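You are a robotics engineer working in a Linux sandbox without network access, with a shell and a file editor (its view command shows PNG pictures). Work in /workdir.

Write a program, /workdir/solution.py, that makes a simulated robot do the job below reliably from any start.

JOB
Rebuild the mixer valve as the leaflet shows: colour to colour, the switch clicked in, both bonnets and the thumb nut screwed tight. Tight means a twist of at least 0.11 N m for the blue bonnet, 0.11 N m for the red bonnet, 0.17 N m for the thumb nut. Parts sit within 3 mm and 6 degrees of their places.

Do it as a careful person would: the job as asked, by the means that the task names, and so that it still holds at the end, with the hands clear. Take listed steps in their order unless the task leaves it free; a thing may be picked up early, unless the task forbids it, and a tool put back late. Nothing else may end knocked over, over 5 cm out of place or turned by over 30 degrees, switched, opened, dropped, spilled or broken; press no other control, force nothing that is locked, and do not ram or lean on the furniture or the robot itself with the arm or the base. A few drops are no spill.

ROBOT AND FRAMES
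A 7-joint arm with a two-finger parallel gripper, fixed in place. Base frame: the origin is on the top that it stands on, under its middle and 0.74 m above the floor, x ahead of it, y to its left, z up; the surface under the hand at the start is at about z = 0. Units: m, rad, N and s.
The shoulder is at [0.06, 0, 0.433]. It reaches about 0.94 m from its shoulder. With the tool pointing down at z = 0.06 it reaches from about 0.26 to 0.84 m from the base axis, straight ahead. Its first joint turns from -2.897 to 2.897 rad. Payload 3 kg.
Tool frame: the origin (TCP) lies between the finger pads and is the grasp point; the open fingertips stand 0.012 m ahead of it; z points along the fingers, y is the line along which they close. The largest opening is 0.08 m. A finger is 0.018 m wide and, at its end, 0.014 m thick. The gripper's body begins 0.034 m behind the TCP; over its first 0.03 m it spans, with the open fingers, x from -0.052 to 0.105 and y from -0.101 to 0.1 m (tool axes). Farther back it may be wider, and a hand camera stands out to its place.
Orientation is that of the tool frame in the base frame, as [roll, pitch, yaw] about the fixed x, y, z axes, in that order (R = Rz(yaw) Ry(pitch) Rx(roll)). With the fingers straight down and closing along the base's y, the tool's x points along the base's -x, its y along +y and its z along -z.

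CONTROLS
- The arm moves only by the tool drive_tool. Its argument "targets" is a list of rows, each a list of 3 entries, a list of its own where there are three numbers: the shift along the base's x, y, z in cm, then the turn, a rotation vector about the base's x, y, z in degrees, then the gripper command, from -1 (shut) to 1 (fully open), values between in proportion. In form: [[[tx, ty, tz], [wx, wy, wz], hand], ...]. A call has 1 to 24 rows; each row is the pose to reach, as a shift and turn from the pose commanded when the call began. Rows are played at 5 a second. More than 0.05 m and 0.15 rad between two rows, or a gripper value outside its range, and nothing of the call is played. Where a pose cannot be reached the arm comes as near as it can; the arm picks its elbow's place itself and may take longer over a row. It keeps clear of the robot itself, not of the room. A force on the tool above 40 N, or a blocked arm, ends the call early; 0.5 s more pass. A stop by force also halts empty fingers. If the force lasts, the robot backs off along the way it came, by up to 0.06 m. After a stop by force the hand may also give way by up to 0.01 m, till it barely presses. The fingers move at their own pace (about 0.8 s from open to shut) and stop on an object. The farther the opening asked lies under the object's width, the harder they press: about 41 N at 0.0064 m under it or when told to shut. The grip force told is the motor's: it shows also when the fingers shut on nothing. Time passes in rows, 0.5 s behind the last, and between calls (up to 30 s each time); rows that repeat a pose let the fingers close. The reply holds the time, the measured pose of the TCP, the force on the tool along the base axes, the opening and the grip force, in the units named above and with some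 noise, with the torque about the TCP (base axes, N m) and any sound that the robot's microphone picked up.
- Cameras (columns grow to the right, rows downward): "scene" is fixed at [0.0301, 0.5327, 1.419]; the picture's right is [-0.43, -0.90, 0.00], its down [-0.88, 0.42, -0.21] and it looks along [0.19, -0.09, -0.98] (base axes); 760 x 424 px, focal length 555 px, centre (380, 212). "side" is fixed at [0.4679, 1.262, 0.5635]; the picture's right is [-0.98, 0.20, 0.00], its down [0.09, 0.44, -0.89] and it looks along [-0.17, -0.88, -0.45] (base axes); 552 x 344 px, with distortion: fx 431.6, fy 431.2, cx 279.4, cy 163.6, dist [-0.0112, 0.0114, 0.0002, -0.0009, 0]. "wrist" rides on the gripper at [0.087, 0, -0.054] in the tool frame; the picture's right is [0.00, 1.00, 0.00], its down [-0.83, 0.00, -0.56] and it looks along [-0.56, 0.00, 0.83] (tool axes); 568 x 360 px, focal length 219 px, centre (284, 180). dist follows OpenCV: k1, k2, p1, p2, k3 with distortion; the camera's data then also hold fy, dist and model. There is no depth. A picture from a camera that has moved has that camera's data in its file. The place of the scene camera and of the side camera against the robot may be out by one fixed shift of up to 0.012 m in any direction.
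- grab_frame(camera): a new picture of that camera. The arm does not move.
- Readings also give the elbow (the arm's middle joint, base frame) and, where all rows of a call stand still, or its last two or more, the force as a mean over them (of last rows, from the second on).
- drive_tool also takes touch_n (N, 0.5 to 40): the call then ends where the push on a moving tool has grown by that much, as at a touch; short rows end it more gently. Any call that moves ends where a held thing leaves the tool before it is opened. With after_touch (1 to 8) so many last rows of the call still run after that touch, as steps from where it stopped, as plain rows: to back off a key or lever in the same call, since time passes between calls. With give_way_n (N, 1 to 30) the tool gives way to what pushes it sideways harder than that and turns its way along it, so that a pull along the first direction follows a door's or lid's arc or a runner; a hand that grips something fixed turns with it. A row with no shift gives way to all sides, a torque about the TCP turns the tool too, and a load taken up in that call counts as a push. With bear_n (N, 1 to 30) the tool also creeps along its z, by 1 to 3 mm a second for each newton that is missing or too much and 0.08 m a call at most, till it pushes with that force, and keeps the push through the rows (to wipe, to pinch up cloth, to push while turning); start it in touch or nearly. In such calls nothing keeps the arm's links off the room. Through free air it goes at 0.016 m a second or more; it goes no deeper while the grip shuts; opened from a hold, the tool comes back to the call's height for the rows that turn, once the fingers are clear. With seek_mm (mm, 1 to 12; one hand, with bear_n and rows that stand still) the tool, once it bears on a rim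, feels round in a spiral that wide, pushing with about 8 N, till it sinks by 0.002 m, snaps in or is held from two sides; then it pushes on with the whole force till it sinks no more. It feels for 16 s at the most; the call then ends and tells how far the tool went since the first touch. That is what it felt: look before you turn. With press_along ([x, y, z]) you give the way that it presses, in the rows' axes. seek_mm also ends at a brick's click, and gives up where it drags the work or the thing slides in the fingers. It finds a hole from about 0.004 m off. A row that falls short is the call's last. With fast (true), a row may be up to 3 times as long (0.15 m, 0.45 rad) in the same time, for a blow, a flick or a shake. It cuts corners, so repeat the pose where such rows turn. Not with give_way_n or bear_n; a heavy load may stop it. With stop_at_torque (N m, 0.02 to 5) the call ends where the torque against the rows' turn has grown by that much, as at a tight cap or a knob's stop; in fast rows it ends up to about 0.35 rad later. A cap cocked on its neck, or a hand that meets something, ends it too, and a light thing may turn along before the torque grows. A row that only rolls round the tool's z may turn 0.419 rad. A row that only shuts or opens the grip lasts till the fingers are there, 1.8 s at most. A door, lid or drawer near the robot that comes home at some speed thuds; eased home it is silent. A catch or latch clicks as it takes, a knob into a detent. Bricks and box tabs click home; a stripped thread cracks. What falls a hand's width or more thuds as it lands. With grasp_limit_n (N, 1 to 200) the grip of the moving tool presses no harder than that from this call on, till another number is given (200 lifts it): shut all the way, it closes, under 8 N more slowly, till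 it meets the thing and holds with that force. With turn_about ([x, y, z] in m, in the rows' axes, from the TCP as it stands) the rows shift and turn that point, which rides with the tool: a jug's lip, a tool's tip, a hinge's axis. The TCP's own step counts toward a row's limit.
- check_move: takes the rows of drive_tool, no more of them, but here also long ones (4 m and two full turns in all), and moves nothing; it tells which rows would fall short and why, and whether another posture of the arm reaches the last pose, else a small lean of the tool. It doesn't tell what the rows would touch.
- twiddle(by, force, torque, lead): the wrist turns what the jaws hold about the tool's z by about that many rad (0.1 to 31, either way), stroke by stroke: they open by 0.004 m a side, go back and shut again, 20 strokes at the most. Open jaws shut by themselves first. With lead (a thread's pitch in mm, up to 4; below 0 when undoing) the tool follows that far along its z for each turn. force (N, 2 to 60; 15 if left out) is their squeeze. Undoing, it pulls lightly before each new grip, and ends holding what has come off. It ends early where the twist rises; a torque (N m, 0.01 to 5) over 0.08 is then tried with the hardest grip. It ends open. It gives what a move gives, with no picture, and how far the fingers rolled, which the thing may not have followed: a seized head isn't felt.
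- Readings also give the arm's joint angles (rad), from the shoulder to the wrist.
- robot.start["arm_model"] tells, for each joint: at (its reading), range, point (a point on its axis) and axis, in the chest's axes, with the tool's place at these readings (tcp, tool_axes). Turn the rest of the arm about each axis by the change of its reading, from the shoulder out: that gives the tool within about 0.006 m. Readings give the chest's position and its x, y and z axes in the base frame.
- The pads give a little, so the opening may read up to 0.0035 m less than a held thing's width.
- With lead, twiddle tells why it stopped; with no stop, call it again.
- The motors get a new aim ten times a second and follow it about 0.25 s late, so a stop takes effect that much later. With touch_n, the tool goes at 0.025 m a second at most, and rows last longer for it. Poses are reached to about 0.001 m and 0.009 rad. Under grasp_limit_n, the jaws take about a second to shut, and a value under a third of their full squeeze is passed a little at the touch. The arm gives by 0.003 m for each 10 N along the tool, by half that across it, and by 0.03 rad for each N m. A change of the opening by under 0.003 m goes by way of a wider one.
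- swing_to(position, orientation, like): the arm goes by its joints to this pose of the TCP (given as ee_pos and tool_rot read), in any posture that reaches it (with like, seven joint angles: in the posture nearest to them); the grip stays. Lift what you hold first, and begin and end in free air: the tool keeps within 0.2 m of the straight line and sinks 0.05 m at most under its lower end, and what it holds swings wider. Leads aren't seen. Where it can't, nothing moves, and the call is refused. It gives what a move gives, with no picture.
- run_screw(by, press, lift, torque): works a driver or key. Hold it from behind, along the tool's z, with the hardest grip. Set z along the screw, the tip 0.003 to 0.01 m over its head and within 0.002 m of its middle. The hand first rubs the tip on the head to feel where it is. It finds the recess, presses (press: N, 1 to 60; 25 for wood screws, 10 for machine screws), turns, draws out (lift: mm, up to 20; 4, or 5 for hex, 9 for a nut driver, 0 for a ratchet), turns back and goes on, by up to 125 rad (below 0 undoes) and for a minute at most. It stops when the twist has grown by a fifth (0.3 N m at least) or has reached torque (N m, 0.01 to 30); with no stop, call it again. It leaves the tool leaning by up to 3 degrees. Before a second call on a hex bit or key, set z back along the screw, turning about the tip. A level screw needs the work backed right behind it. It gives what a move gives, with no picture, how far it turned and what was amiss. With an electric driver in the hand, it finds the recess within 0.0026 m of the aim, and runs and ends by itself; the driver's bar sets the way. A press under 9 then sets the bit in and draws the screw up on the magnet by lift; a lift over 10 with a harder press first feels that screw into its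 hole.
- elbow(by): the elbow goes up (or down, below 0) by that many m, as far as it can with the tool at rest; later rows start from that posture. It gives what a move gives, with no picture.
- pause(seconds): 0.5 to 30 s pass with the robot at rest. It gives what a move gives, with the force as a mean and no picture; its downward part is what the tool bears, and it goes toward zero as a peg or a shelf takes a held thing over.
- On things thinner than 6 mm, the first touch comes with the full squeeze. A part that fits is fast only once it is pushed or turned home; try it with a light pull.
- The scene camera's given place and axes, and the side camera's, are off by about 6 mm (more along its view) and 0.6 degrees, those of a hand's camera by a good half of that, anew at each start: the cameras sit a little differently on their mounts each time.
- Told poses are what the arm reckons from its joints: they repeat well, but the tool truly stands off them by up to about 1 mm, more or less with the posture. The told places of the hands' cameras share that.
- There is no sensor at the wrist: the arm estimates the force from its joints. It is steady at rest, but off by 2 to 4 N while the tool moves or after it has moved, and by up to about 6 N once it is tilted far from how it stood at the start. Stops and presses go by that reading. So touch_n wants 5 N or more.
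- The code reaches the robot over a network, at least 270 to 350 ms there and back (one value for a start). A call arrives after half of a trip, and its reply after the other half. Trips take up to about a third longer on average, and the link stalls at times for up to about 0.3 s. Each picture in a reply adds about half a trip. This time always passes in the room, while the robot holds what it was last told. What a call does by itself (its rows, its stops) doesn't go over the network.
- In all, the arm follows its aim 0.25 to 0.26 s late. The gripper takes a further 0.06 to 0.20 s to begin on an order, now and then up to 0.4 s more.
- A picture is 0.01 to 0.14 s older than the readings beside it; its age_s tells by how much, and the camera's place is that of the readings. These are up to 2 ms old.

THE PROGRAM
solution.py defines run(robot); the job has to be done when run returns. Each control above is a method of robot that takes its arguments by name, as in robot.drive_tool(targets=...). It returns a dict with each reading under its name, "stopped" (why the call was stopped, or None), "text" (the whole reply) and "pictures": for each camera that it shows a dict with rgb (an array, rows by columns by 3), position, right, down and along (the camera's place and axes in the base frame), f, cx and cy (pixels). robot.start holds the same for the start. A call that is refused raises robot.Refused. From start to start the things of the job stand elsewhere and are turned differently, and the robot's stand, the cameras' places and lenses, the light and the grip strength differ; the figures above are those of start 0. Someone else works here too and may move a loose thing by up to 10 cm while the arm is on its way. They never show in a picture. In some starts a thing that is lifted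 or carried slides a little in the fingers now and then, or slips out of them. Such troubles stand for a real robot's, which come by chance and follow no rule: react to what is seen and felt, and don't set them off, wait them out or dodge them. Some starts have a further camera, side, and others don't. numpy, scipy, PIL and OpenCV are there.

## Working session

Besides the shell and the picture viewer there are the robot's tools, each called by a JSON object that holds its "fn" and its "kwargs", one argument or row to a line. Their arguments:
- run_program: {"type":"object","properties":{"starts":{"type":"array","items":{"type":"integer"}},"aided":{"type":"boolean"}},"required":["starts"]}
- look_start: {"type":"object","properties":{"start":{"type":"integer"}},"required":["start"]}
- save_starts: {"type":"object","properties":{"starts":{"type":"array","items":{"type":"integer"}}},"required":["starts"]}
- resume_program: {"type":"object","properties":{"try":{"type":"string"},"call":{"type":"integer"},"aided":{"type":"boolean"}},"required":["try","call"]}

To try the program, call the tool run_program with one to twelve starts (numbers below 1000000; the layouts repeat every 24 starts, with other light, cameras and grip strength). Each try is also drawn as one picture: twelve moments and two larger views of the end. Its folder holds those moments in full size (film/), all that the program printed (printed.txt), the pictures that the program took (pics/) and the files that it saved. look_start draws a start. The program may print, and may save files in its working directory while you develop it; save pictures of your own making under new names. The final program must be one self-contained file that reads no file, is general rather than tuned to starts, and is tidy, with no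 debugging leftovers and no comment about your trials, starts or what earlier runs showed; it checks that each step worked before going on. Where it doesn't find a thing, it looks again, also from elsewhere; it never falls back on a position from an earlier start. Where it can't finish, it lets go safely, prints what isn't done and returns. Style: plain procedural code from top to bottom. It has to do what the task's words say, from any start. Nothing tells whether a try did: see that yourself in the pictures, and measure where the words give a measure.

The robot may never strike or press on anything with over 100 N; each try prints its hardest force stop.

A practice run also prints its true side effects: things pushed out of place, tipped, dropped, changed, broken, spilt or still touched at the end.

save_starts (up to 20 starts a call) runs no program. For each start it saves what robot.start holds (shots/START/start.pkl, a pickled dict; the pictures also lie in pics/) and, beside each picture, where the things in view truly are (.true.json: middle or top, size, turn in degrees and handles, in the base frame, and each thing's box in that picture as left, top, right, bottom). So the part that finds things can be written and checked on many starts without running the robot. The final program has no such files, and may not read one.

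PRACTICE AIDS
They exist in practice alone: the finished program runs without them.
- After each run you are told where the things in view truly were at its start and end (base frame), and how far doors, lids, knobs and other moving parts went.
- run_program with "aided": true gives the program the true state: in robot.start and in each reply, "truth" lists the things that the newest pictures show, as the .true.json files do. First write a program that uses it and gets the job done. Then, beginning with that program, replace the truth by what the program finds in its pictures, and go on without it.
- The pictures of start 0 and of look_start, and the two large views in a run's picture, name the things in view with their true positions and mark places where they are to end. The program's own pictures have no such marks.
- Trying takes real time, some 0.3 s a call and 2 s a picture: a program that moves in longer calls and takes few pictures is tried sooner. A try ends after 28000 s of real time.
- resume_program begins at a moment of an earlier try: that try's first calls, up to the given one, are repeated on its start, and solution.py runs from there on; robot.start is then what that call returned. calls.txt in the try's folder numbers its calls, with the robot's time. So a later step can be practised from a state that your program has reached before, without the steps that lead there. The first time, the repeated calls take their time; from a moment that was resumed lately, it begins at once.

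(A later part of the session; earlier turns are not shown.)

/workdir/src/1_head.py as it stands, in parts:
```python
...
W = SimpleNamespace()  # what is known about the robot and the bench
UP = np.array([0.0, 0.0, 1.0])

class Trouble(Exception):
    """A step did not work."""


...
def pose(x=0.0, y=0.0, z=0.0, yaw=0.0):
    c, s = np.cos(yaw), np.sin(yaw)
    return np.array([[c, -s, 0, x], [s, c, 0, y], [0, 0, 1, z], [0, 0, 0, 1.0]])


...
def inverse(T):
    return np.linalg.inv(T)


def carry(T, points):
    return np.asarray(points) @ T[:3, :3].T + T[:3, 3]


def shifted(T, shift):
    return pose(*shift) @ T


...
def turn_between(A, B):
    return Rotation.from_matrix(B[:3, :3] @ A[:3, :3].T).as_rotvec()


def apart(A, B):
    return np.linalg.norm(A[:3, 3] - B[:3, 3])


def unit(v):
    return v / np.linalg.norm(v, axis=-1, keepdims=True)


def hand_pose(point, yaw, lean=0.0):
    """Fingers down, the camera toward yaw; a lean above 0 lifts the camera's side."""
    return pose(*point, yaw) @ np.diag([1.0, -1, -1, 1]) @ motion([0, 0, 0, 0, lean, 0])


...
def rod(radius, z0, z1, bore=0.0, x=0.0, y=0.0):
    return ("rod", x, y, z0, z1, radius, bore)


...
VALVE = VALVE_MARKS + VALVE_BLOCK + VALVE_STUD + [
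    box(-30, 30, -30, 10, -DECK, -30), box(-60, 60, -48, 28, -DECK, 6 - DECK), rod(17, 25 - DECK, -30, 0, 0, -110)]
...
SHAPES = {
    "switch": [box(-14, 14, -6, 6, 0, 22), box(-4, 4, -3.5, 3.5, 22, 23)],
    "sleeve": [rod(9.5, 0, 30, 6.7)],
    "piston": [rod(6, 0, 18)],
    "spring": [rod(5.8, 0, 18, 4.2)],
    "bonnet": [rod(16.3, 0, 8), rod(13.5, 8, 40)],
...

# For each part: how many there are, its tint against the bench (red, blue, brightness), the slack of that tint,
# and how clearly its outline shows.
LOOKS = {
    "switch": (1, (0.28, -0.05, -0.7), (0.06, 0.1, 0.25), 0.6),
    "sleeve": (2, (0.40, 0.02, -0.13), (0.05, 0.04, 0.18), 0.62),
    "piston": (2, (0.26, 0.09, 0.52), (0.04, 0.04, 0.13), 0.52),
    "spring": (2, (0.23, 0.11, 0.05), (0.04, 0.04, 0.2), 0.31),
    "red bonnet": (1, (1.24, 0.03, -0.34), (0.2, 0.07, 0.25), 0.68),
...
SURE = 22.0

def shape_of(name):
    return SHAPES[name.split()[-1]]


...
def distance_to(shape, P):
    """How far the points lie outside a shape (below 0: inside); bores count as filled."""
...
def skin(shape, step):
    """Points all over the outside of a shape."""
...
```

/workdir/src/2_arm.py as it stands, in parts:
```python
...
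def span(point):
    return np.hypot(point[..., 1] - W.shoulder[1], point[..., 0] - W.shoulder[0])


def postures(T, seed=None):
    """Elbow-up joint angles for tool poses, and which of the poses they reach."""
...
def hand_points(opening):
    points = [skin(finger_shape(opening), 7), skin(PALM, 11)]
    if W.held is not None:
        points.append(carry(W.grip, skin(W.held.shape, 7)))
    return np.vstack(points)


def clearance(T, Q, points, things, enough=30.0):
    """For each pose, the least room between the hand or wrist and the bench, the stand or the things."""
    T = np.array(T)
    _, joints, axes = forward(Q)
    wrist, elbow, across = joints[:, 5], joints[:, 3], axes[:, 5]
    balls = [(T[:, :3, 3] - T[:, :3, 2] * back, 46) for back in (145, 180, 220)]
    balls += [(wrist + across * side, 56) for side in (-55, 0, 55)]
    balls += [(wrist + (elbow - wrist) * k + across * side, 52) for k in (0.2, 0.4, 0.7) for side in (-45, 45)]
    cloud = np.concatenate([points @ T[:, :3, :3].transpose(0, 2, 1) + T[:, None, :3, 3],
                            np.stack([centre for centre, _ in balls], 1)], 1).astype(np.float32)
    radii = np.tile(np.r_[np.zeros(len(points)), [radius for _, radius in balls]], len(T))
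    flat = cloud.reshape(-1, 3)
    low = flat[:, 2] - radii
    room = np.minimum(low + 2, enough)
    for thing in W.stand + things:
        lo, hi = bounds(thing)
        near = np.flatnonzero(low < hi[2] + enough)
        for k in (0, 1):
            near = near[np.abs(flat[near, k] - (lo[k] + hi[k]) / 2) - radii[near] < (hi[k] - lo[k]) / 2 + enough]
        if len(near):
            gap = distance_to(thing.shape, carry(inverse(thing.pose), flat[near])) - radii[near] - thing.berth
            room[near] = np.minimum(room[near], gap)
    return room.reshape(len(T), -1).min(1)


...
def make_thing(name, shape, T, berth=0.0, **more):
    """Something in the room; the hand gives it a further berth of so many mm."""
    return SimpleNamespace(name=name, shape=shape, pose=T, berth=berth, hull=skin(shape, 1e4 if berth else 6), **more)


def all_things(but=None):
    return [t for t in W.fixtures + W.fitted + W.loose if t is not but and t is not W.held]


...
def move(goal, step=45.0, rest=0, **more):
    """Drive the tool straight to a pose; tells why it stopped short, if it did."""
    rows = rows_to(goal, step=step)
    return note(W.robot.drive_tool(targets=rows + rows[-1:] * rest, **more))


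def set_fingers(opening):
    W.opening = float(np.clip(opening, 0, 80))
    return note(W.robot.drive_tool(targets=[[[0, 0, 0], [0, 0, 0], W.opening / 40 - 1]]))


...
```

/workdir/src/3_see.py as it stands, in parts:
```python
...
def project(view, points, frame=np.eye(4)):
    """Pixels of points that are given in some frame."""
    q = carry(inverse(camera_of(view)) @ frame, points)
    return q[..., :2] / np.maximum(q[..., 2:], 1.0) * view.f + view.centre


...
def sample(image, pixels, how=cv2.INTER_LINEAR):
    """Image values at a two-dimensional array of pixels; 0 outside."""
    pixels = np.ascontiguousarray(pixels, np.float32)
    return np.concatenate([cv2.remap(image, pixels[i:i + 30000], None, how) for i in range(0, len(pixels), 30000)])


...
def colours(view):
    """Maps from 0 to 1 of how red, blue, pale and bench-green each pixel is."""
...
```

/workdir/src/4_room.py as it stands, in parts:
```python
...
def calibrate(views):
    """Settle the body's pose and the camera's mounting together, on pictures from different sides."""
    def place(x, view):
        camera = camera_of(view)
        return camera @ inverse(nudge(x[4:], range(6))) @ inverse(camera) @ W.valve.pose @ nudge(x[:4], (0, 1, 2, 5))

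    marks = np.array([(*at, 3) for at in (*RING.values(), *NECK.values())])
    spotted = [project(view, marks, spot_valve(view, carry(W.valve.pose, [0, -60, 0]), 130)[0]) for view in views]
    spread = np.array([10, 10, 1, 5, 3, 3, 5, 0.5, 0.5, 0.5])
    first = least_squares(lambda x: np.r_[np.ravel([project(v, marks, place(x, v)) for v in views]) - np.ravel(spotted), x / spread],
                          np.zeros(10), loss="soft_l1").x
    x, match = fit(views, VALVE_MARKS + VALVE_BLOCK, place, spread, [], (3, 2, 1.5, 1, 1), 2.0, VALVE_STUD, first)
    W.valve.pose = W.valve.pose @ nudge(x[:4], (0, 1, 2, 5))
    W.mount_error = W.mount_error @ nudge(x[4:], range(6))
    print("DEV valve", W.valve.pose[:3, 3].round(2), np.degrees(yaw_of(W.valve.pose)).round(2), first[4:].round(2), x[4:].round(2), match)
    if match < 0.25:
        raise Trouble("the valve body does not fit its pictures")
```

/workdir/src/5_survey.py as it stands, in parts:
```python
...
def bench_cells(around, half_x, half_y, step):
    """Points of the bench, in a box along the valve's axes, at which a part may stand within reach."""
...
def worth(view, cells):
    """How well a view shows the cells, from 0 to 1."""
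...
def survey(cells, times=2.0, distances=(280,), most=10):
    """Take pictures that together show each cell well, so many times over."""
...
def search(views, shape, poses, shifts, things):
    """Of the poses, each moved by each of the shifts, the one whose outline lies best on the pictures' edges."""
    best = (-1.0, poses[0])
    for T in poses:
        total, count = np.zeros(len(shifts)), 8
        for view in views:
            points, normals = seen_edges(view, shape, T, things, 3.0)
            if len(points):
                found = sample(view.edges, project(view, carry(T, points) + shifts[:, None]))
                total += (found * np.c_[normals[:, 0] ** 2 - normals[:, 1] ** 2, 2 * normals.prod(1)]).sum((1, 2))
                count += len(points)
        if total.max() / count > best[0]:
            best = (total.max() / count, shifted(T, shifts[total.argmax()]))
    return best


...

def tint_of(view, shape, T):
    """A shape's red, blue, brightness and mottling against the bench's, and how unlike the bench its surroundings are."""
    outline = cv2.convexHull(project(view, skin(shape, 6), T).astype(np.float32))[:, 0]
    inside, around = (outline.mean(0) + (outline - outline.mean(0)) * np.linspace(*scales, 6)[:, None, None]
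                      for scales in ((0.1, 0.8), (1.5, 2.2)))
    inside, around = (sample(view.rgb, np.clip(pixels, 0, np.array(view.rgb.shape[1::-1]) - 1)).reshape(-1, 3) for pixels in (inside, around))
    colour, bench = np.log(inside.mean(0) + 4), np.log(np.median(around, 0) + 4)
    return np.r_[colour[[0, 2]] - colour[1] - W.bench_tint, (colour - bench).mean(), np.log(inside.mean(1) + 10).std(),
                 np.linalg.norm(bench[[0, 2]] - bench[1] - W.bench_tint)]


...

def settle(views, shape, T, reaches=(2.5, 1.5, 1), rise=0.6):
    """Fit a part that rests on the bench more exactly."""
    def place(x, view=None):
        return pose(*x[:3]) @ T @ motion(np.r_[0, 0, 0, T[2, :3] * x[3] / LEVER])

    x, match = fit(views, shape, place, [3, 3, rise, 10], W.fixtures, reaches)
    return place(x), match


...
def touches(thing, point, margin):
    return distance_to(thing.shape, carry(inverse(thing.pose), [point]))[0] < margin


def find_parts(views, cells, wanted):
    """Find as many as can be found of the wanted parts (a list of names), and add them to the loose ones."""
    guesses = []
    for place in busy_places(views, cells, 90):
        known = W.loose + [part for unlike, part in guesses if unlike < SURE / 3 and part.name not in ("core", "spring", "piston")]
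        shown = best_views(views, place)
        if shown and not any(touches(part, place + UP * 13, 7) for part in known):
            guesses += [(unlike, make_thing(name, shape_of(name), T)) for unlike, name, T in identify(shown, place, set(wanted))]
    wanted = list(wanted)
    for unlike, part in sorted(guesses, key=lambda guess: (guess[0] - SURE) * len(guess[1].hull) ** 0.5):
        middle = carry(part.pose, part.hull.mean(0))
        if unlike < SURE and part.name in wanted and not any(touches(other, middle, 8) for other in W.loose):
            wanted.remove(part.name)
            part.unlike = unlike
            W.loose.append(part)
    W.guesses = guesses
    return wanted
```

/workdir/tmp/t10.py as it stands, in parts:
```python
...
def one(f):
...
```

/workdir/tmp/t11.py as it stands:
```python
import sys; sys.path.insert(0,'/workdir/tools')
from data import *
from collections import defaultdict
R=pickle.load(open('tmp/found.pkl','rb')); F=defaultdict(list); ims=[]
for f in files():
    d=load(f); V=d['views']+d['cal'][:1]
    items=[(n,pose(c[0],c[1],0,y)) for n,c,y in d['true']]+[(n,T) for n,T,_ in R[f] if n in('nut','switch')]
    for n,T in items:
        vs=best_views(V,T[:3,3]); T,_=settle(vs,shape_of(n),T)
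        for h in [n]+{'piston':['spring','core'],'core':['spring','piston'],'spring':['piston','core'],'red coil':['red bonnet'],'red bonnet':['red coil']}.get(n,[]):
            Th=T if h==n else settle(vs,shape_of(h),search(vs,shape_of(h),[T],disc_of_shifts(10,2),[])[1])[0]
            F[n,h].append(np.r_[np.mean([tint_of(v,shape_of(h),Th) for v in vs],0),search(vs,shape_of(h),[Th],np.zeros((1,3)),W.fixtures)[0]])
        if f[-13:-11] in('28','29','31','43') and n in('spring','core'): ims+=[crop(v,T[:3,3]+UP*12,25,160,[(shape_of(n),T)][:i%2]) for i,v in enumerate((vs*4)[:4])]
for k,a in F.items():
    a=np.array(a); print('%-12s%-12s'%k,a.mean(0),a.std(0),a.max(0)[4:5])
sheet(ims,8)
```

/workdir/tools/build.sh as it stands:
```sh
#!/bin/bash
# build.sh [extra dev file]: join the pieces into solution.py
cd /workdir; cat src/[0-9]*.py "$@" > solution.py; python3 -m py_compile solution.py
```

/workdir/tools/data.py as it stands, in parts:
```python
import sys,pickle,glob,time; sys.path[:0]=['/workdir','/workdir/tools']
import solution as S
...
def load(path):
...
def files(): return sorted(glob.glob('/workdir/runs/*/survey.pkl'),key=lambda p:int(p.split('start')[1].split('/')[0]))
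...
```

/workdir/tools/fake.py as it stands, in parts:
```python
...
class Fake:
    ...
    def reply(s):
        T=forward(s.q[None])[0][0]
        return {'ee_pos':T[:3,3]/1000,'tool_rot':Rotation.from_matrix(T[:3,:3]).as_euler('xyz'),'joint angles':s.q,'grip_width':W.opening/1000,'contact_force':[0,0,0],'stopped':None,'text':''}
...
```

View /workdir/tmp/a.png

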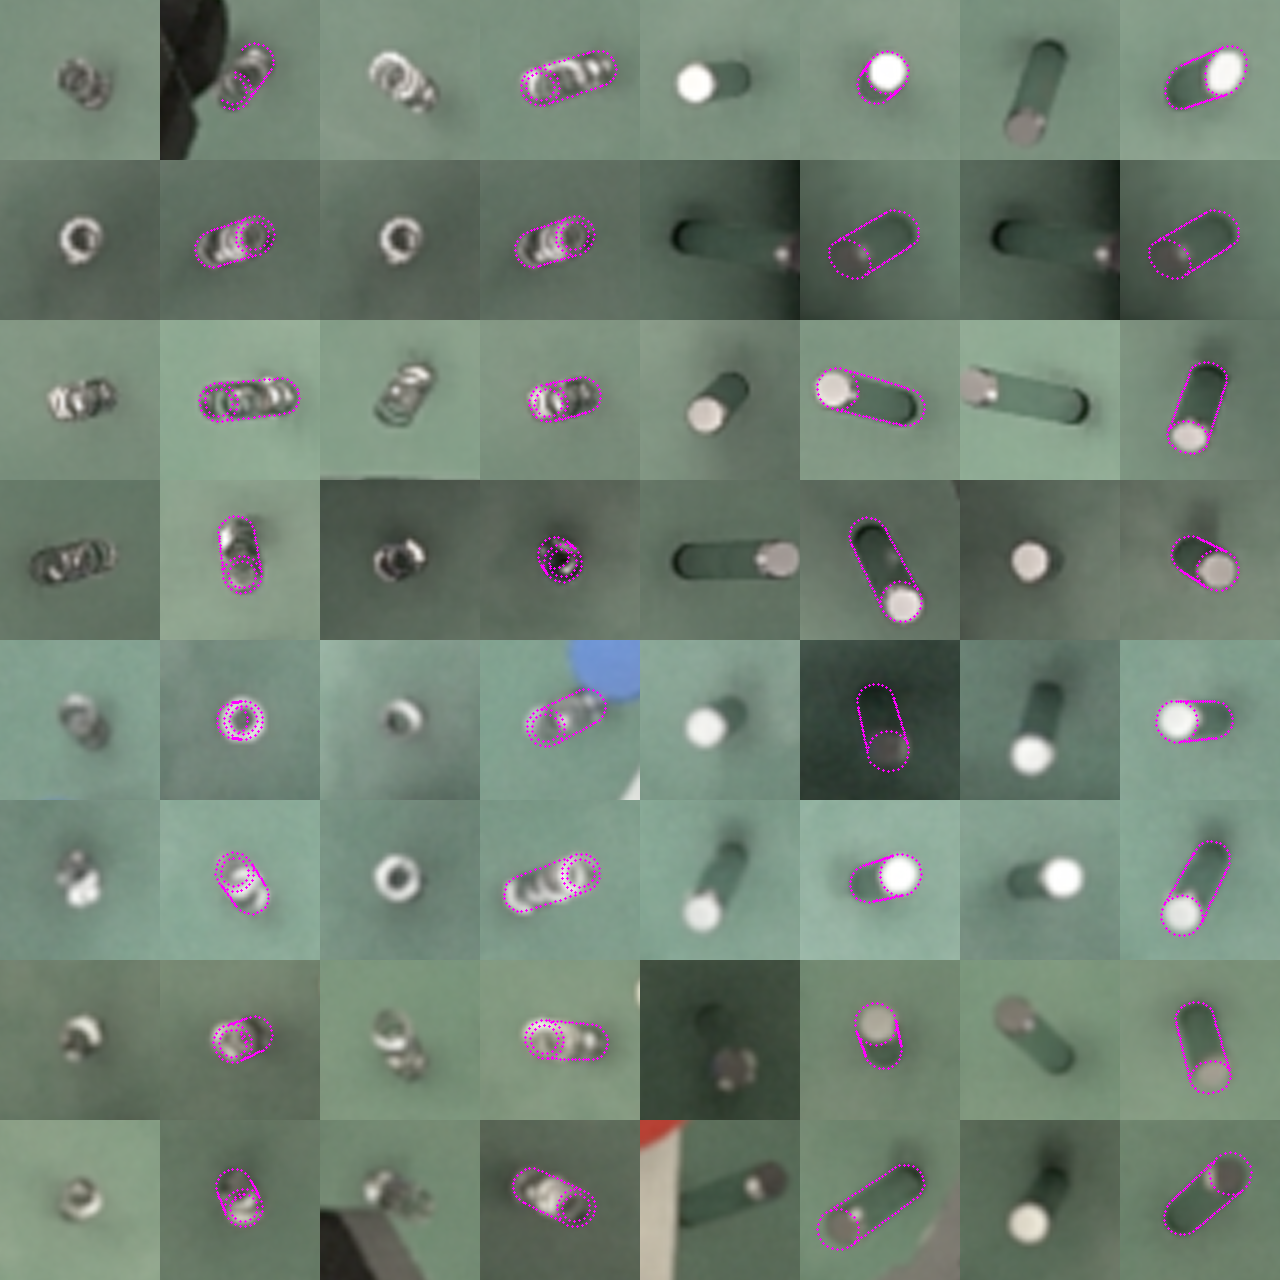

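```bash
cd /workdir; python3 - <<'E'
p='/workdir/src/5_survey.py'; s=open(p).read()
a=s.index('def tint_of'); b=s.index('def settle')
s=s[:a]+'''def pixels_at(view, pixels):
    return sample(view.rgb, np.clip(pixels, 0, np.array(view.rgb.shape[1::-1]) - 1)).reshape(-1, 3) + 4


def tint_of(view, shape, T):
    """A shape's red, blue and brightness against the bench's (logs), how hollow its top looks, and how
    unlike the bench its surroundings are."""
    outline = cv2.convexHull(project(view, skin(shape, 6), T).astype(np.float32))[:, 0]
    inside, around = (pixels_at(view, outline.mean(0) + (outline - outline.mean(0)) * np.linspace(*scales, 6)[:, None, None])
                      for scales in ((0.1, 0.8), (1.5, 2.2)))
    colour, bench, hollow = np.log(inside.mean(0)), np.log(np.median(around, 0)), 0.0
    if shape[0][0] == "rod":
        _, _, _, _, top, radius, _ = max(shape, key=lambda solid: solid[4])
        middle, rim = (pixels_at(view, project(view, skin([rod(radius * k, top, top)], 1), T)[None]).mean() for k in (0.2, 0.85))
        hollow = np.log(rim / middle)
    return np.r_[colour[[0, 2]] - colour[1] - W.bench_tint, (colour - bench).mean(), hollow,
                 np.linalg.norm(bench[[0, 2]] - bench[1] - W.bench_tint)]


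def doubt(views, name, T):
    """How unlike the named part the pictures look at that pose; under SURE it is taken to be there."""
    _, tint, slack, outline = LOOKS[name]
    shape = shape_of(name)
    off = (np.mean([tint_of(view, shape, T) for view in views], 0) - (*tint, 0.03)) / (*slack, 0.05)
    edges, _ = search(views, shape, [T], np.zeros((1, 3)), W.fixtures)
    return off @ off + (max(outline - edges, 0) / 0.06) ** 2


'''+s[b:]
open(p,'w').write(s)
E
tools/build.sh; sed -i '/if f\[-13:-11\] in/d; /^sheet/d' tmp/t11.py; python3 tmp/t11.py
```

```text
sleeve      sleeve       [ 0.4   0.02 -0.13  1.65  0.03  0.67] [0.02 0.01 0.08 0.12 0.02 0.04] [0.12]
piston      piston       [ 0.26  0.09  0.52 -0.15  0.03  0.56] [0.01 0.01 0.09 0.03 0.01 0.04] [0.06]
piston      spring       [ 0.26  0.09  0.53 -0.12  0.03  0.55] [0.01 0.01 0.1  0.03 0.01 0.03] [0.06]
piston      core         [ 0.25  0.09  0.54 -0.03  0.03  0.29] [0.02 0.01 0.07 0.1  0.01 0.05] [0.06]
spring      spring       [0.23 0.11 0.06 0.27 0.03 0.31] [0.02 0.01 0.16 0.19 0.02 0.05] [0.1]
spring      piston       [0.23 0.11 0.07 0.27 0.03 0.35] [0.02 0.01 0.16 0.2  0.02 0.05] [0.1]
spring      core         [ 0.19  0.09  0.05 -0.    0.03  0.23] [0.03 0.01 0.13 0.13 0.02 0.05] [0.11]
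core        core         [ 0.14  0.08  0.02 -0.2   0.03  0.54] [0.04 0.02 0.2  0.14 0.01 0.06] [0.07]
core        spring       [ 0.04  0.03 -0.21 -0.05  0.03  0.32] [0.05 0.03 0.17 0.11 0.01 0.04] [0.07]
core        piston       [ 0.04  0.03 -0.21 -0.06  0.03  0.4 ] [0.05 0.03 0.16 0.12 0.01 0.05] [0.08]
tube        tube         [ 0.42 -0.84 -0.44 -0.14  0.03  0.63] [0.03 0.11 0.19 0.19 0.01 0.05] [0.05]
blue coil   blue coil    [-0.11  0.61 -0.55  1.54  0.03  0.73] [0.07 0.07 0.11 0.16 0.03 0.04] [0.15]
red coil    red coil     [ 1.15 -0.01 -0.65  1.58  0.04  0.8 ] [0.14 0.03 0.09 0.17 0.03 0.03] [0.16]
red coil    red bonnet   [ 1.1  -0.02 -0.63  1.06  0.04  0.56] [0.12 0.04 0.1  0.24 0.03 0.05] [0.13]
yoke        yoke         [0.26 0.13 0.17 0.   0.03 0.64] [0.01 0.01 0.21 0.   0.01 0.09] [0.07]
tile        tile         [ 0.53 -0.08 -0.51  0.    0.03  0.67] [0.06 0.04 0.1  0.   0.02 0.08] [0.09]
blue bonnet blue bonnet  [-0.14  0.64 -0.21 -0.04  0.03  0.66] [0.07 0.04 0.14 0.03 0.01 0.05] [0.05]
red bonnet  red bonnet   [ 1.24  0.03 -0.35 -0.03  0.03  0.73] [0.09 0.02 0.11 0.03 0.01 0.03] [0.05]
red bonnet  red coil     [ 1.25  0.02 -0.34 -0.28  0.03  0.51] [0.09 0.02 0.12 0.06 0.02 0.03] [0.09]
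switch      switch       [ 0.29 -0.12 -0.58  0.    0.03  0.65] [0.03 0.05 0.17 0.   0.01 0.05] [0.05]
nut         nut          [ 0.48 -0.79 -0.19  0.76  0.03  0.74] [0.04 0.12 0.33 0.24 0.01 0.03] [0.05]
```

```bash
cd /workdir; python3 - <<'E'
p='/workdir/src/1_head.py'; s=open(p).read()
a=s.index('# For each part: how many'); b=s.index('SURE = ')
s=s[:a]+'''# For each part: how many there are, its look (red, blue, brightness, hollow top; see tint_of), the slack of
# those numbers, and how clearly its outline shows.
LOOKS = {
    "switch": (1, (0.29, -0.12, -0.58, 0), (0.06, 0.1, 0.3, 1), 0.6),
    "sleeve": (2, (0.40, 0.02, -0.13, 1.65), (0.05, 0.04, 0.2, 0.4), 0.62),
    "piston": (2, (0.26, 0.09, 0.52, -0.13), (0.04, 0.04, 0.16, 0.08), 0.52),
    "spring": (2, (0.23, 0.11, 0.06, 0.33), (0.04, 0.04, 0.22, 0.2), 0.3),
    "red bonnet": (1, (1.24, 0.03, -0.34, -0.03), (0.2, 0.07, 0.25, 0.1), 0.68),
    "blue bonnet": (1, (-0.14, 0.63, -0.2, -0.03), (0.12, 0.12, 0.25, 0.1), 0.62),
    "core": (2, (0.14, 0.08, 0.02, -0.2), (0.06, 0.05, 0.3, 0.2), 0.5),
    "tube": (2, (0.42, -0.84, -0.44, -0.14), (0.08, 0.18, 0.3, 0.3), 0.6),
    "red coil": (1, (1.15, -0.02, -0.64, 1.55), (0.22, 0.07, 0.25, 0.4), 0.72),
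    "blue coil": (1, (-0.11, 0.61, -0.54, 1.55), (0.12, 0.13, 0.25, 0.4), 0.68),
    "yoke": (1, (0.26, 0.13, 0.18, 0), (0.04, 0.04, 0.4, 1), 0.58),
    "nut": (1, (0.48, -0.79, -0.19, 0.8), (0.08, 0.2, 0.45, 0.45), 0.66),
    "tile": (1, (0.53, -0.08, -0.5, 0), (0.1, 0.08, 0.2, 1), 0.6),
}
SLIGHT = ("piston", "spring", "core")  # small and grey, so the most easily mistaken
'''+s[b:]
open(p,'w').write(s)
p='/workdir/src/5_survey.py'; s=open(p).read()
s=s.replace('part.name not in ("core", "spring", "piston")','part.name not in SLIGHT')
s=s.replace('key=lambda guess: (guess[0] - SURE) * len(guess[1].hull) ** 0.5)','key=lambda guess: guess[0] + 6 * (guess[1].name in SLIGHT))')
open(p,'w').write(s)
E
tools/build.sh; sed -i '/for n in LOOKS:$/,$d' tmp/t10.py; OMP_NUM_THREADS=1 python3 tmp/t10.py; cat > tmp/t12.py <<'E'
import sys; sys.path.insert(0,'/workdir/tmp')
from t10 import *
import cProfile,pstats
cProfile.run('one(files()[0])','/tmp/prof'); pstats.Stats('/tmp/prof').sort_stats('tottime').print_stats(8)
E
OMP_NUM_THREADS=1 python3 tmp/t12.py | tail -14
```

```text
24 43s [] [] worst nut 6.0 [((5.8), 'yoke', 'red coil', 76), ((13.6), 'spring', 'piston', 0)]
25 44s [] [] worst blue bonnet 3.3 [((6.9), 'spring', 'piston', 0), ((11.3), 'spring', 'piston', 0)]
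26 40s [] [] worst core 4.1 [((10.8), 'spring', 'piston', 0), ((15.9), 'core', 'piston', 1)]
27 44s [] [] worst yoke 7.7 [((9.9), 'spring', 'piston', 0), ((10.0), 'spring', 'yoke', 35)]
28 29s [] [] worst core 20.4 [((6.2), 'yoke', 'nut', 121), ((6.5), 'core', 'spring', 1)]
29 32s [] [] worst spring 5.7 [((6.7), 'spring', 'piston', 0), ((10.5), 'spring', 'piston', 0)]
30 34s [] [] worst spring 4.8 [((11.2), 'spring', 'piston', 0), ((12.2), 'spring', 'sleeve', 11)]
31 30s [] [] worst tube 3.0 [((8.9), 'spring', 'sleeve', 97), ((9.5), 'yoke', 'sleeve', 91)]
33 28s [] [] worst red coil 1.3 [((5.4), 'yoke', 'yoke', 131), ((8.6), 'spring', 'piston', 0)]
32 32s [] [] worst core 4.6 [((6.8), 'yoke', 'blue coil', 154), ((8.9), 'yoke', 'blue coil', 143)]
34 24s [] [] worst spring 3.6 [((8.1), 'yoke', 'red bonnet', 101), ((9.5), 'core', 'spring', 1)]
35 30s [] [] worst tube 5.2 [((7.8), 'spring', 'piston', 0), ((9.9), 'core', 'piston', 1)]
36 32s [] [] worst spring 4.4 [((10.8), 'spring', 'piston', 0), ((11.5), 'spring', 'piston', 0)]
37 32s [] [] worst core 2.9 [((4.9), 'yoke', 'blue coil', 96), ((8.8), 'spring', 'piston', 0)]
38 31s [] [] worst yoke 3.4 [((12.5), 'spring', 'piston', 0), ((13.1), 'core', 'piston', 0)]
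39 30s [] [] worst spring 2.3 [((8.7), 'switch', 'piston', 101), ((9.0), 'spring', 'piston', 0)]
40 35s [] [] worst core 7.6 [((11.5), 'spring', 'piston', 0), ((12.7), 'yoke', 'yoke', 108)]
41 36s [] [] worst spring 2.3 [((8.6), 'spring', 'piston', 0), ((8.6), 'spring', 'piston', 0)]
42 33s [] [] worst spring 4.4 [((7.6), 'spring', 'piston', 0), ((11.6), 'spring', 'piston', 0)]
43 31s [] [('spring', 'spring', 3)] worst piston 3.5 [((11.1), 'spring', 'core', 109), ((13.1), 'spring', 'blue coil', 112)]
44 28s [] [] worst nut 3.9 [((10.1), 'core', 'piston', 1), ((10.6), 'piston', 'red coil', 88)]
45 27s [] [] worst nut 1.4 [((9.6), 'spring', 'piston', 0), ((9.6), 'spring', 'piston', 0)]
46 31s [] [] worst red coil 3.5 [((6.5), 'spring', 'piston', 0), ((8.8), 'spring', 'sleeve', 2)]
47 32s [] [] worst blue coil 2.5 [((9.7), 'spring', 'piston', 0), ((10.1), 'spring', 'piston', 0)]
   Ordered by: internal time
   List reduced from 351 to 8 due to restriction <8>

   ncalls  tottime  percall  cumtime  percall filename:lineno(function)
   680117    5.562    0.000    5.562    0.000 {method 'reduce' of 'numpy.ufunc' objects}
    76598    5.496    0.000    9.877    0.000 /workdir/solution.py:470(project)
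   193882    3.968    0.000    3.993    0.000 /workdir/solution.py:45(carry)
     2003    3.419    0.002   28.210    0.014 /workdir/solution.py:815(search)
    39898    2.737    0.000    5.038    0.000 /workdir/solution.py:191(hidden_by)
    13988    2.691    0.000    8.387    0.001 /workdir/solution.py:217(edges_of)
    30156    1.960    0.000    1.960    0.000 {remap}
```

```bash
cd /workdir; python3 - <<'E'
p='/workdir/src/5_survey.py'; s=open(p).read()
s=s.replace('''                found = sample(view.edges, project(view, carry(T, points) + shifts[:, None]))
                total += (found * np.c_[normals[:, 0] ** 2 - normals[:, 1] ** 2, 2 * normals.prod(1)]).sum((1, 2))
''','''                middle = carry(T, points.mean(0))
                moves = (project(view, middle + shifts) - project(view, middle)).astype(np.float32)
                found = sample(view.edges, project(view, points, T).astype(np.float32) + moves[:, None])
                total += found.reshape(len(shifts), -1) @ np.c_[normals[:, 0] ** 2 - normals[:, 1] ** 2, 2 * normals.prod(1)].ravel()
''')
s=s.replace('''def find_parts(views, cells, wanted):''','''def find_parts(views, cells, wanted, limit=SURE):''')
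s=s.replace('''        if unlike < SURE and part.name in wanted and not any(touches(other, middle, 8) for other in W.loose):
''','''        on_valve = distance_to(VALVE, carry(inverse(W.valve.pose) @ part.pose, part.hull)).min() < -0.5
        if unlike < limit and part.name in wanted and not on_valve and not any(touches(other, middle, 8) for other in W.loose):
''')
s+='''def bare(views, cells):
    """Which cells the pictures show as plain bench."""
    green, weights = np.zeros(len(cells)), np.full(len(cells), 0.05)
    for view in views:
        weight = worth(view, cells)
        green += weight * sample(colours(view).green, project(view, cells * [1, 1, 0])[:, None])[:, 0]
        weights += weight
    return green / weights > 0.5


def find_all_parts(views):
    """Look over the bench for all the parts, again from nearer and farther afield while some are missing."""
    middle = carry(W.valve.pose, [0, -70, 0])
    wanted = [name for name in LOOKS for _ in range(LOOKS[name][0])]
    for half_x, half_y, distance, limit in ((420, 260, 280, SURE / 2), (450, 290, 215, SURE), (560, 380, 250, SURE)):
        views = views + survey(bench_cells(middle, half_x, half_y, 30), distances=(distance,), most=14)
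        wanted = find_parts(views, bench_cells(middle, half_x, half_y, 4), wanted, limit)
        dev("survey", len(views), wanted, max((round(p.unlike, 1), p.name) for p in W.loose))
        if not wanted:
            break
    cells = bench_cells(middle, 420, 260, 15)
    off_bench = cells[~bare(views, cells)]
    W.bench = cells[np.array([np.linalg.norm(off_bench - cell, axis=1).min(initial=99) > 30 for cell in cells])] * [1, 1, 0]
    return wanted


'''
open(p,'w').write(s)
p='/workdir/src/2_arm.py'; s=open(p).read()
s=s.replace('room = np.minimum(low + 2, enough)','room = np.minimum(low + 4, enough)')
s=s.replace('''def set_fingers(''','''def move_exactly(goal, step=45.0, tolerance=0.2, **more):
    """Drive to a pose and take out what the arm falls short by."""
    for _ in range(3):
        stopped = move(goal, step, **more)
        dev("   off", (W.tool - goal)[:3, 3].round(2), np.degrees(turn_between(goal, W.tool)).round(2), stopped)
        if stopped or apart(W.tool, goal) + 50 * np.linalg.norm(turn_between(goal, W.tool)) < 2 * tolerance:
            break
    return stopped


def set_fingers(''')
open(p,'w').write(s)
p='/workdir/src/1_head.py'; s=open(p).read()
s=s.replace('''class Trouble(''','''def dev(*what):  # DEV
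    with open("dev.txt", "a") as f:  # DEV
        print("[%d %.0f]" % (getattr(W.robot, "n", 0), W.reply.get("time_s", 0)), *what, file=f)  # DEV


class Trouble(''',1)
s=s.replace('''SLIGHT = (''','''# For each kind of part: the TCP's height over its foot when it is held for fitting, and its width there.
HOLDS = {"switch": (23.5, 12), "sleeve": (28, 19), "piston": (21, 12), "spring": (22, 12), "bonnet": (38, 27),
         "core": (33, 12), "tube": (32, 17), "coil": (30, 30), "yoke": (16, 26), "nut": (15.5, 25), "tile": (25, 10)}
SLIGHT = (''')
s=s.replace('''def shape_of(name):
    return SHAPES[name.split()[-1]]
''','''def kind_of(name):
    return name.split()[-1]


def shape_of(name):
    return SHAPES[kind_of(name)]


def is_round(part):
    return part.shape[0][0] == "rod"
''')
open(p,'w').write(s)
p='/workdir/src/4_room.py'; s=open(p).read()
s=s.replace('print("DEV valve"','dev("valve"')
open(p,'w').write(s)
E
cat > src/6_grasp.py <<'E'
# ---------------------------------------------------------------- taking and putting down

GAP = 5.0  # room beside each open finger on the way down
HOVER = 65.0


def fitting_grips(part):
    """Tool poses, in the part's frame, with which it can be fitted; each with the part's width there."""
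    height, width = HOLDS[kind_of(part.name)]
    yaws = np.arange(24) * np.pi / 12 if is_round(part) else (0, np.pi)
    return [(hand_pose((x, 0, height), yaw), width) for yaw in yaws for x in ((-9, 9) if part.name == "tile" else (0,))]


def leaning_grips(part):
    """Grips with a leaning hand, for a part that has to be put somewhere better first."""
    height, width = HOLDS[kind_of(part.name)]
    length = 2 * part.hull[:, 0].max()
    if is_round(part):
        sides = [(yaw, 0, width) for yaw in np.arange(24) * np.pi / 12]
    else:
        sides = [(yaw, x * (length / 2 - 9), width) for yaw in (0, np.pi) for x in (-1, 0, 1)]
        sides += [(yaw, 0, length) for yaw in (np.pi / 2, -np.pi / 2) if length < 60]
    top = max(min(height, part.hull[:, 2].max()) - 7, 15)
    return [(hand_pose((x, 0, top), yaw, lean) @ pose(z=-4), across) for yaw, x, across in sides
            for lean in np.radians([0, 12, -12, 24, -24, 35, -35, 45, -45, 53, -53])]


def way_out(T):
    return unit(UP - T[:3, 2])


def rank_poses(poses, points, things, back=HOVER):
    """Order tool poses, which are come to along way_out, by ease: (index, room, the pose farther back, its joints)."""
    poses = np.array(poses)
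    Q, good = postures(poses)
    index, room = np.flatnonzero(good), np.full(len(poses), 30.0)
    for distance in (0, 12, 28, 45, back):
        if not len(index):
            return []
        T = np.array([shifted(t, way_out(t) * distance) for t in poses[index]])
        Q[index], reached = postures(T, Q[index])
        room[index] = np.minimum(room[index], clearance(T, Q[index], points, things) + distance / 30)
        keep = reached & (room[index] > 2)
        index, T = index[keep], T[keep]
    limits = np.minimum(Q - W.joint_range[:, 0], W.joint_range[:, 1] - Q).min(1)
    ease = (np.minimum(room, 9) + 12 * np.minimum(limits, 0.25) - 3 * np.arccos(np.clip(-poses[:, 2, 2], -1, 1))
            - 0.4 * np.abs(Q - W.joints).max(1) - 2 * np.abs(Q[:, 2]))
    return [(index[k], room[index[k]], T[k], Q[index[k]]) for k in np.argsort(-ease[index])]


def plan_grasps(part, grips):
    """The grips that can be got at, the easiest first: (grip, width, room, hover pose, its joints)."""
    plans = []
    for width in sorted({width for _, width in grips}):
        same = [grip for grip, across in grips if across == width]
        ranked = rank_poses([part.pose @ grip for grip in same], hand_points(width + 2 * GAP), all_things(but=part))
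        plans += [(same[k], width, *rest) for k, *rest in ranked]
    return plans


E
tools/build.sh
cat > tmp/t13.py <<'E'
import sys; sys.path.insert(0,'/workdir/tools')
from data import *
R=pickle.load(open('tmp/found.pkl','rb'))
ORDER=['switch','sleeve','piston','spring','bonnet','core','tube','coil','yoke','nut','tile']
for f in files():
    d=load(f); W.loose=[make_thing(n,shape_of(n),T) for n,T,_ in R[f]]; out=[]; t=time.time()
    for part in sorted(W.loose,key=lambda p:ORDER.index(kind_of(p.name))):
        P=plan_grasps(part,fitting_grips(part))
        if not P or P[0][2]<4:
            L=plan_grasps(part,leaning_grips(part))
            out.append('%s r%.0f%s>%s'%(part.name,span(part.pose[:3,3]),'(%.1f)'%P[0][2] if P else '','%d:%.0fdeg/%.1f'%(len(L),np.degrees(np.arccos(-L[0][0][2,2])),L[0][2]) if L else 'NONE'))
        W.loose.remove(part)
    print(f[-13:-11],'%.0fs'%(time.time()-t),'; '.join(out))
E
python3 tmp/t13.py
```

```text
24 4s switch r361>1:0deg/8.3; sleeve r428(3.5)>32:12deg/14.7; sleeve r491>19:45deg/13.3; spring r279(3.5)>29:12deg/9.3; spring r779>74:12deg/9.6; tube r230>8:53deg/5.0; red coil r466>4:24deg/10.8; yoke r684>NONE; nut r838>13:35deg/7.3; tile r231>26:35deg/9.9
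25 3s switch r260>46:12deg/9.7; spring r211>49:35deg/7.1; tube r851>5:35deg/12.7; red coil r448>22:24deg/15.3; nut r825>23:24deg/7.5; tile r152>4:53deg/2.5
26 3s switch r235>13:24deg/8.9; piston r236>15:35deg/6.6; tube r277>59:24deg/16.7; red coil r432>NONE; yoke r707>8:12deg/8.6; nut r831>20:24deg/8.1; tile r240>NONE
27 3s switch r232>2:12deg/8.9; sleeve r416(2.6)>35:12deg/9.1; red bonnet r275>100:24deg/24.5; core r253>91:35deg/15.8; tube r132>6:53deg/15.8; red coil r376>15:12deg/10.5; nut r825>22:24deg/8.5; tile r218>21:35deg/10.9
28 3s switch r221>2:24deg/9.0; red bonnet r419>40:12deg/8.7; blue bonnet r495(2.8)>53:24deg/14.1; core r119>1:53deg/8.6; red coil r331>2:24deg/5.2; tile r265>13:35deg/10.3
29 4s switch r270>27:35deg/9.4; sleeve r407>13:53deg/10.9; spring r209>42:35deg/7.4; core r198>46:45deg/14.6; tube r146>17:53deg/17.0; red coil r388>2:24deg/3.3; blue coil r526>16:35deg/10.5; yoke r693>2:12deg/2.9; nut r807>44:12deg/9.5
30 3s switch r180>10:45deg/4.7; red bonnet r384>18:24deg/13.3; tube r258>85:24deg/17.7; red coil r352>NONE; tile r127>1:53deg/3.8
31 2s switch r270>20:24deg/8.9; sleeve r436>NONE; yoke r712>2:24deg/6.5
32 3s switch r206>14:45deg/7.9; spring r245>62:12deg/8.9; red bonnet r430>36:24deg/11.7; blue bonnet r515>31:24deg/9.9; red coil r372>NONE; nut r788>62:12deg/9.3; tile r162>NONE
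33 2s switch r331>NONE; spring r813>36:24deg/7.6; tube r158>14:53deg/12.3; blue coil r465>5:35deg/8.5; yoke r611>17:0deg/9.3; tile r137>9:53deg/9.1
34 2s switch r233>7:24deg/5.6; piston r145>12:45deg/6.3; spring r206>24:35deg/6.8; tube r254>90:35deg/10.5; red coil r257>77:24deg/15.5; blue coil r531>24:24deg/9.1; yoke r683>NONE; nut r821>29:24deg/8.4; tile r148>NONE
35 4s switch r196>16:24deg/8.9; sleeve r393>17:35deg/10.6; spring r207>14:35deg/7.0; core r460>NONE; core r248>23:24deg/10.8; red coil r220>10:53deg/13.6; blue coil r438>6:35deg/3.9; yoke r628>NONE; tile r181>6:45deg/10.1
36 2s red bonnet r358>1:12deg/3.5; core r207>60:35deg/15.2; tube r170>12:45deg/17.6; nut r796>55:12deg/8.9; tile r261>8:24deg/10.0
37 4s switch r190>4:24deg/9.8; piston r180>17:35deg/7.6; spring r224>27:35deg/7.7; core r353(3.9)>6:12deg/12.5; tube r251>76:35deg/15.0; blue coil r514>20:35deg/13.7; nut r784>58:12deg/9.1; tile r178>4:24deg/11.3
38 3s spring r841>7:35deg/7.5; red bonnet r460(2.5)>39:24deg/17.0; tube r190>27:45deg/11.4; blue coil r581>31:24deg/11.1; red coil r408>9:12deg/7.7; tile r166>12:45deg/11.3
39 5s switch r660>14:24deg/6.3; sleeve r428>NONE; spring r218>40:35deg/7.3; spring r785>54:12deg/9.3; red bonnet r575(3.9)>56:12deg/10.0; core r445(3.5)>29:12deg/11.5; tube r845>9:35deg/12.7; tube r241>71:35deg/16.6; nut r196>43:35deg/7.2
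40 3s switch r331>NONE; spring r233>25:35deg/7.5; tube r262>26:45deg/11.9; tube r802>54:12deg/19.0; blue coil r563>27:24deg/8.6; yoke r704>8:0deg/4.9; nut r832>8:24deg/7.1; tile r181>6:35deg/10.3
41 3s piston r206>21:24deg/6.5; core r269>76:24deg/10.8; tube r127>6:53deg/15.2; blue coil r533>34:24deg/10.4; red coil r259>88:24deg/14.7; tile r216>NONE
42 4s switch r263>20:35deg/8.2; sleeve r433>2:24deg/4.2; sleeve r570>28:24deg/8.5; spring r244>15:35deg/6.2; spring r825>19:24deg/8.2; red coil r432>21:12deg/7.5
43 4s piston r160>2:53deg/3.1; red bonnet r390>3:53deg/10.4; tube r211>51:35deg/16.2; blue coil r532>21:35deg/13.0; nut r824>21:24deg/6.9; tile r164>9:45deg/9.5
44 3s sleeve r401>NONE; spring r146>18:45deg/7.2; red bonnet r535>27:24deg/10.1; core r222>50:35deg/10.8; yoke r224>19:24deg/8.1; nut r227>11:45deg/6.4
45 3s switch r206>NONE; spring r202>34:45deg/6.7; core r249>91:35deg/16.1; tube r244>51:35deg/13.8; red coil r370>10:35deg/10.9; tile r231>25:35deg/9.9
46 4s switch r325>3:35deg/2.5; sleeve r386>NONE; core r225>48:35deg/14.9; tube r117>3:53deg/12.8; blue coil r509>15:45deg/13.8; red coil r415>2:35deg/9.2; yoke r608>NONE; tile r201>17:35deg/9.8
47 5s switch r228>14:45deg/7.3; blue bonnet r537>20:35deg/18.2; red bonnet r281>48:24deg/17.7; tube r230>4:45deg/10.8; red coil r381>3:12deg/8.2; nut r823>27:24deg/9.2; tile r152>4:53deg/8.9
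```

```bash
cd /workdir; ls; wc -l src/*.py; cat tools/build.sh
```

```text
__pycache__
dev
pics
runs
shots
solution.py
src
start0
tmp
tools
  258 src/1_head.py
  205 src/2_arm.py
  156 src/3_see.py
  146 src/4_room.py
  203 src/5_survey.py
   60 src/6_grasp.py
    8 src/9_run.py
 1036 total
#!/bin/bash
# build.sh [extra dev file]: join the pieces into solution.py
cd /workdir; cat src/[0-9]*.py "$@" > solution.py; python3 -m py_compile solution.py
```

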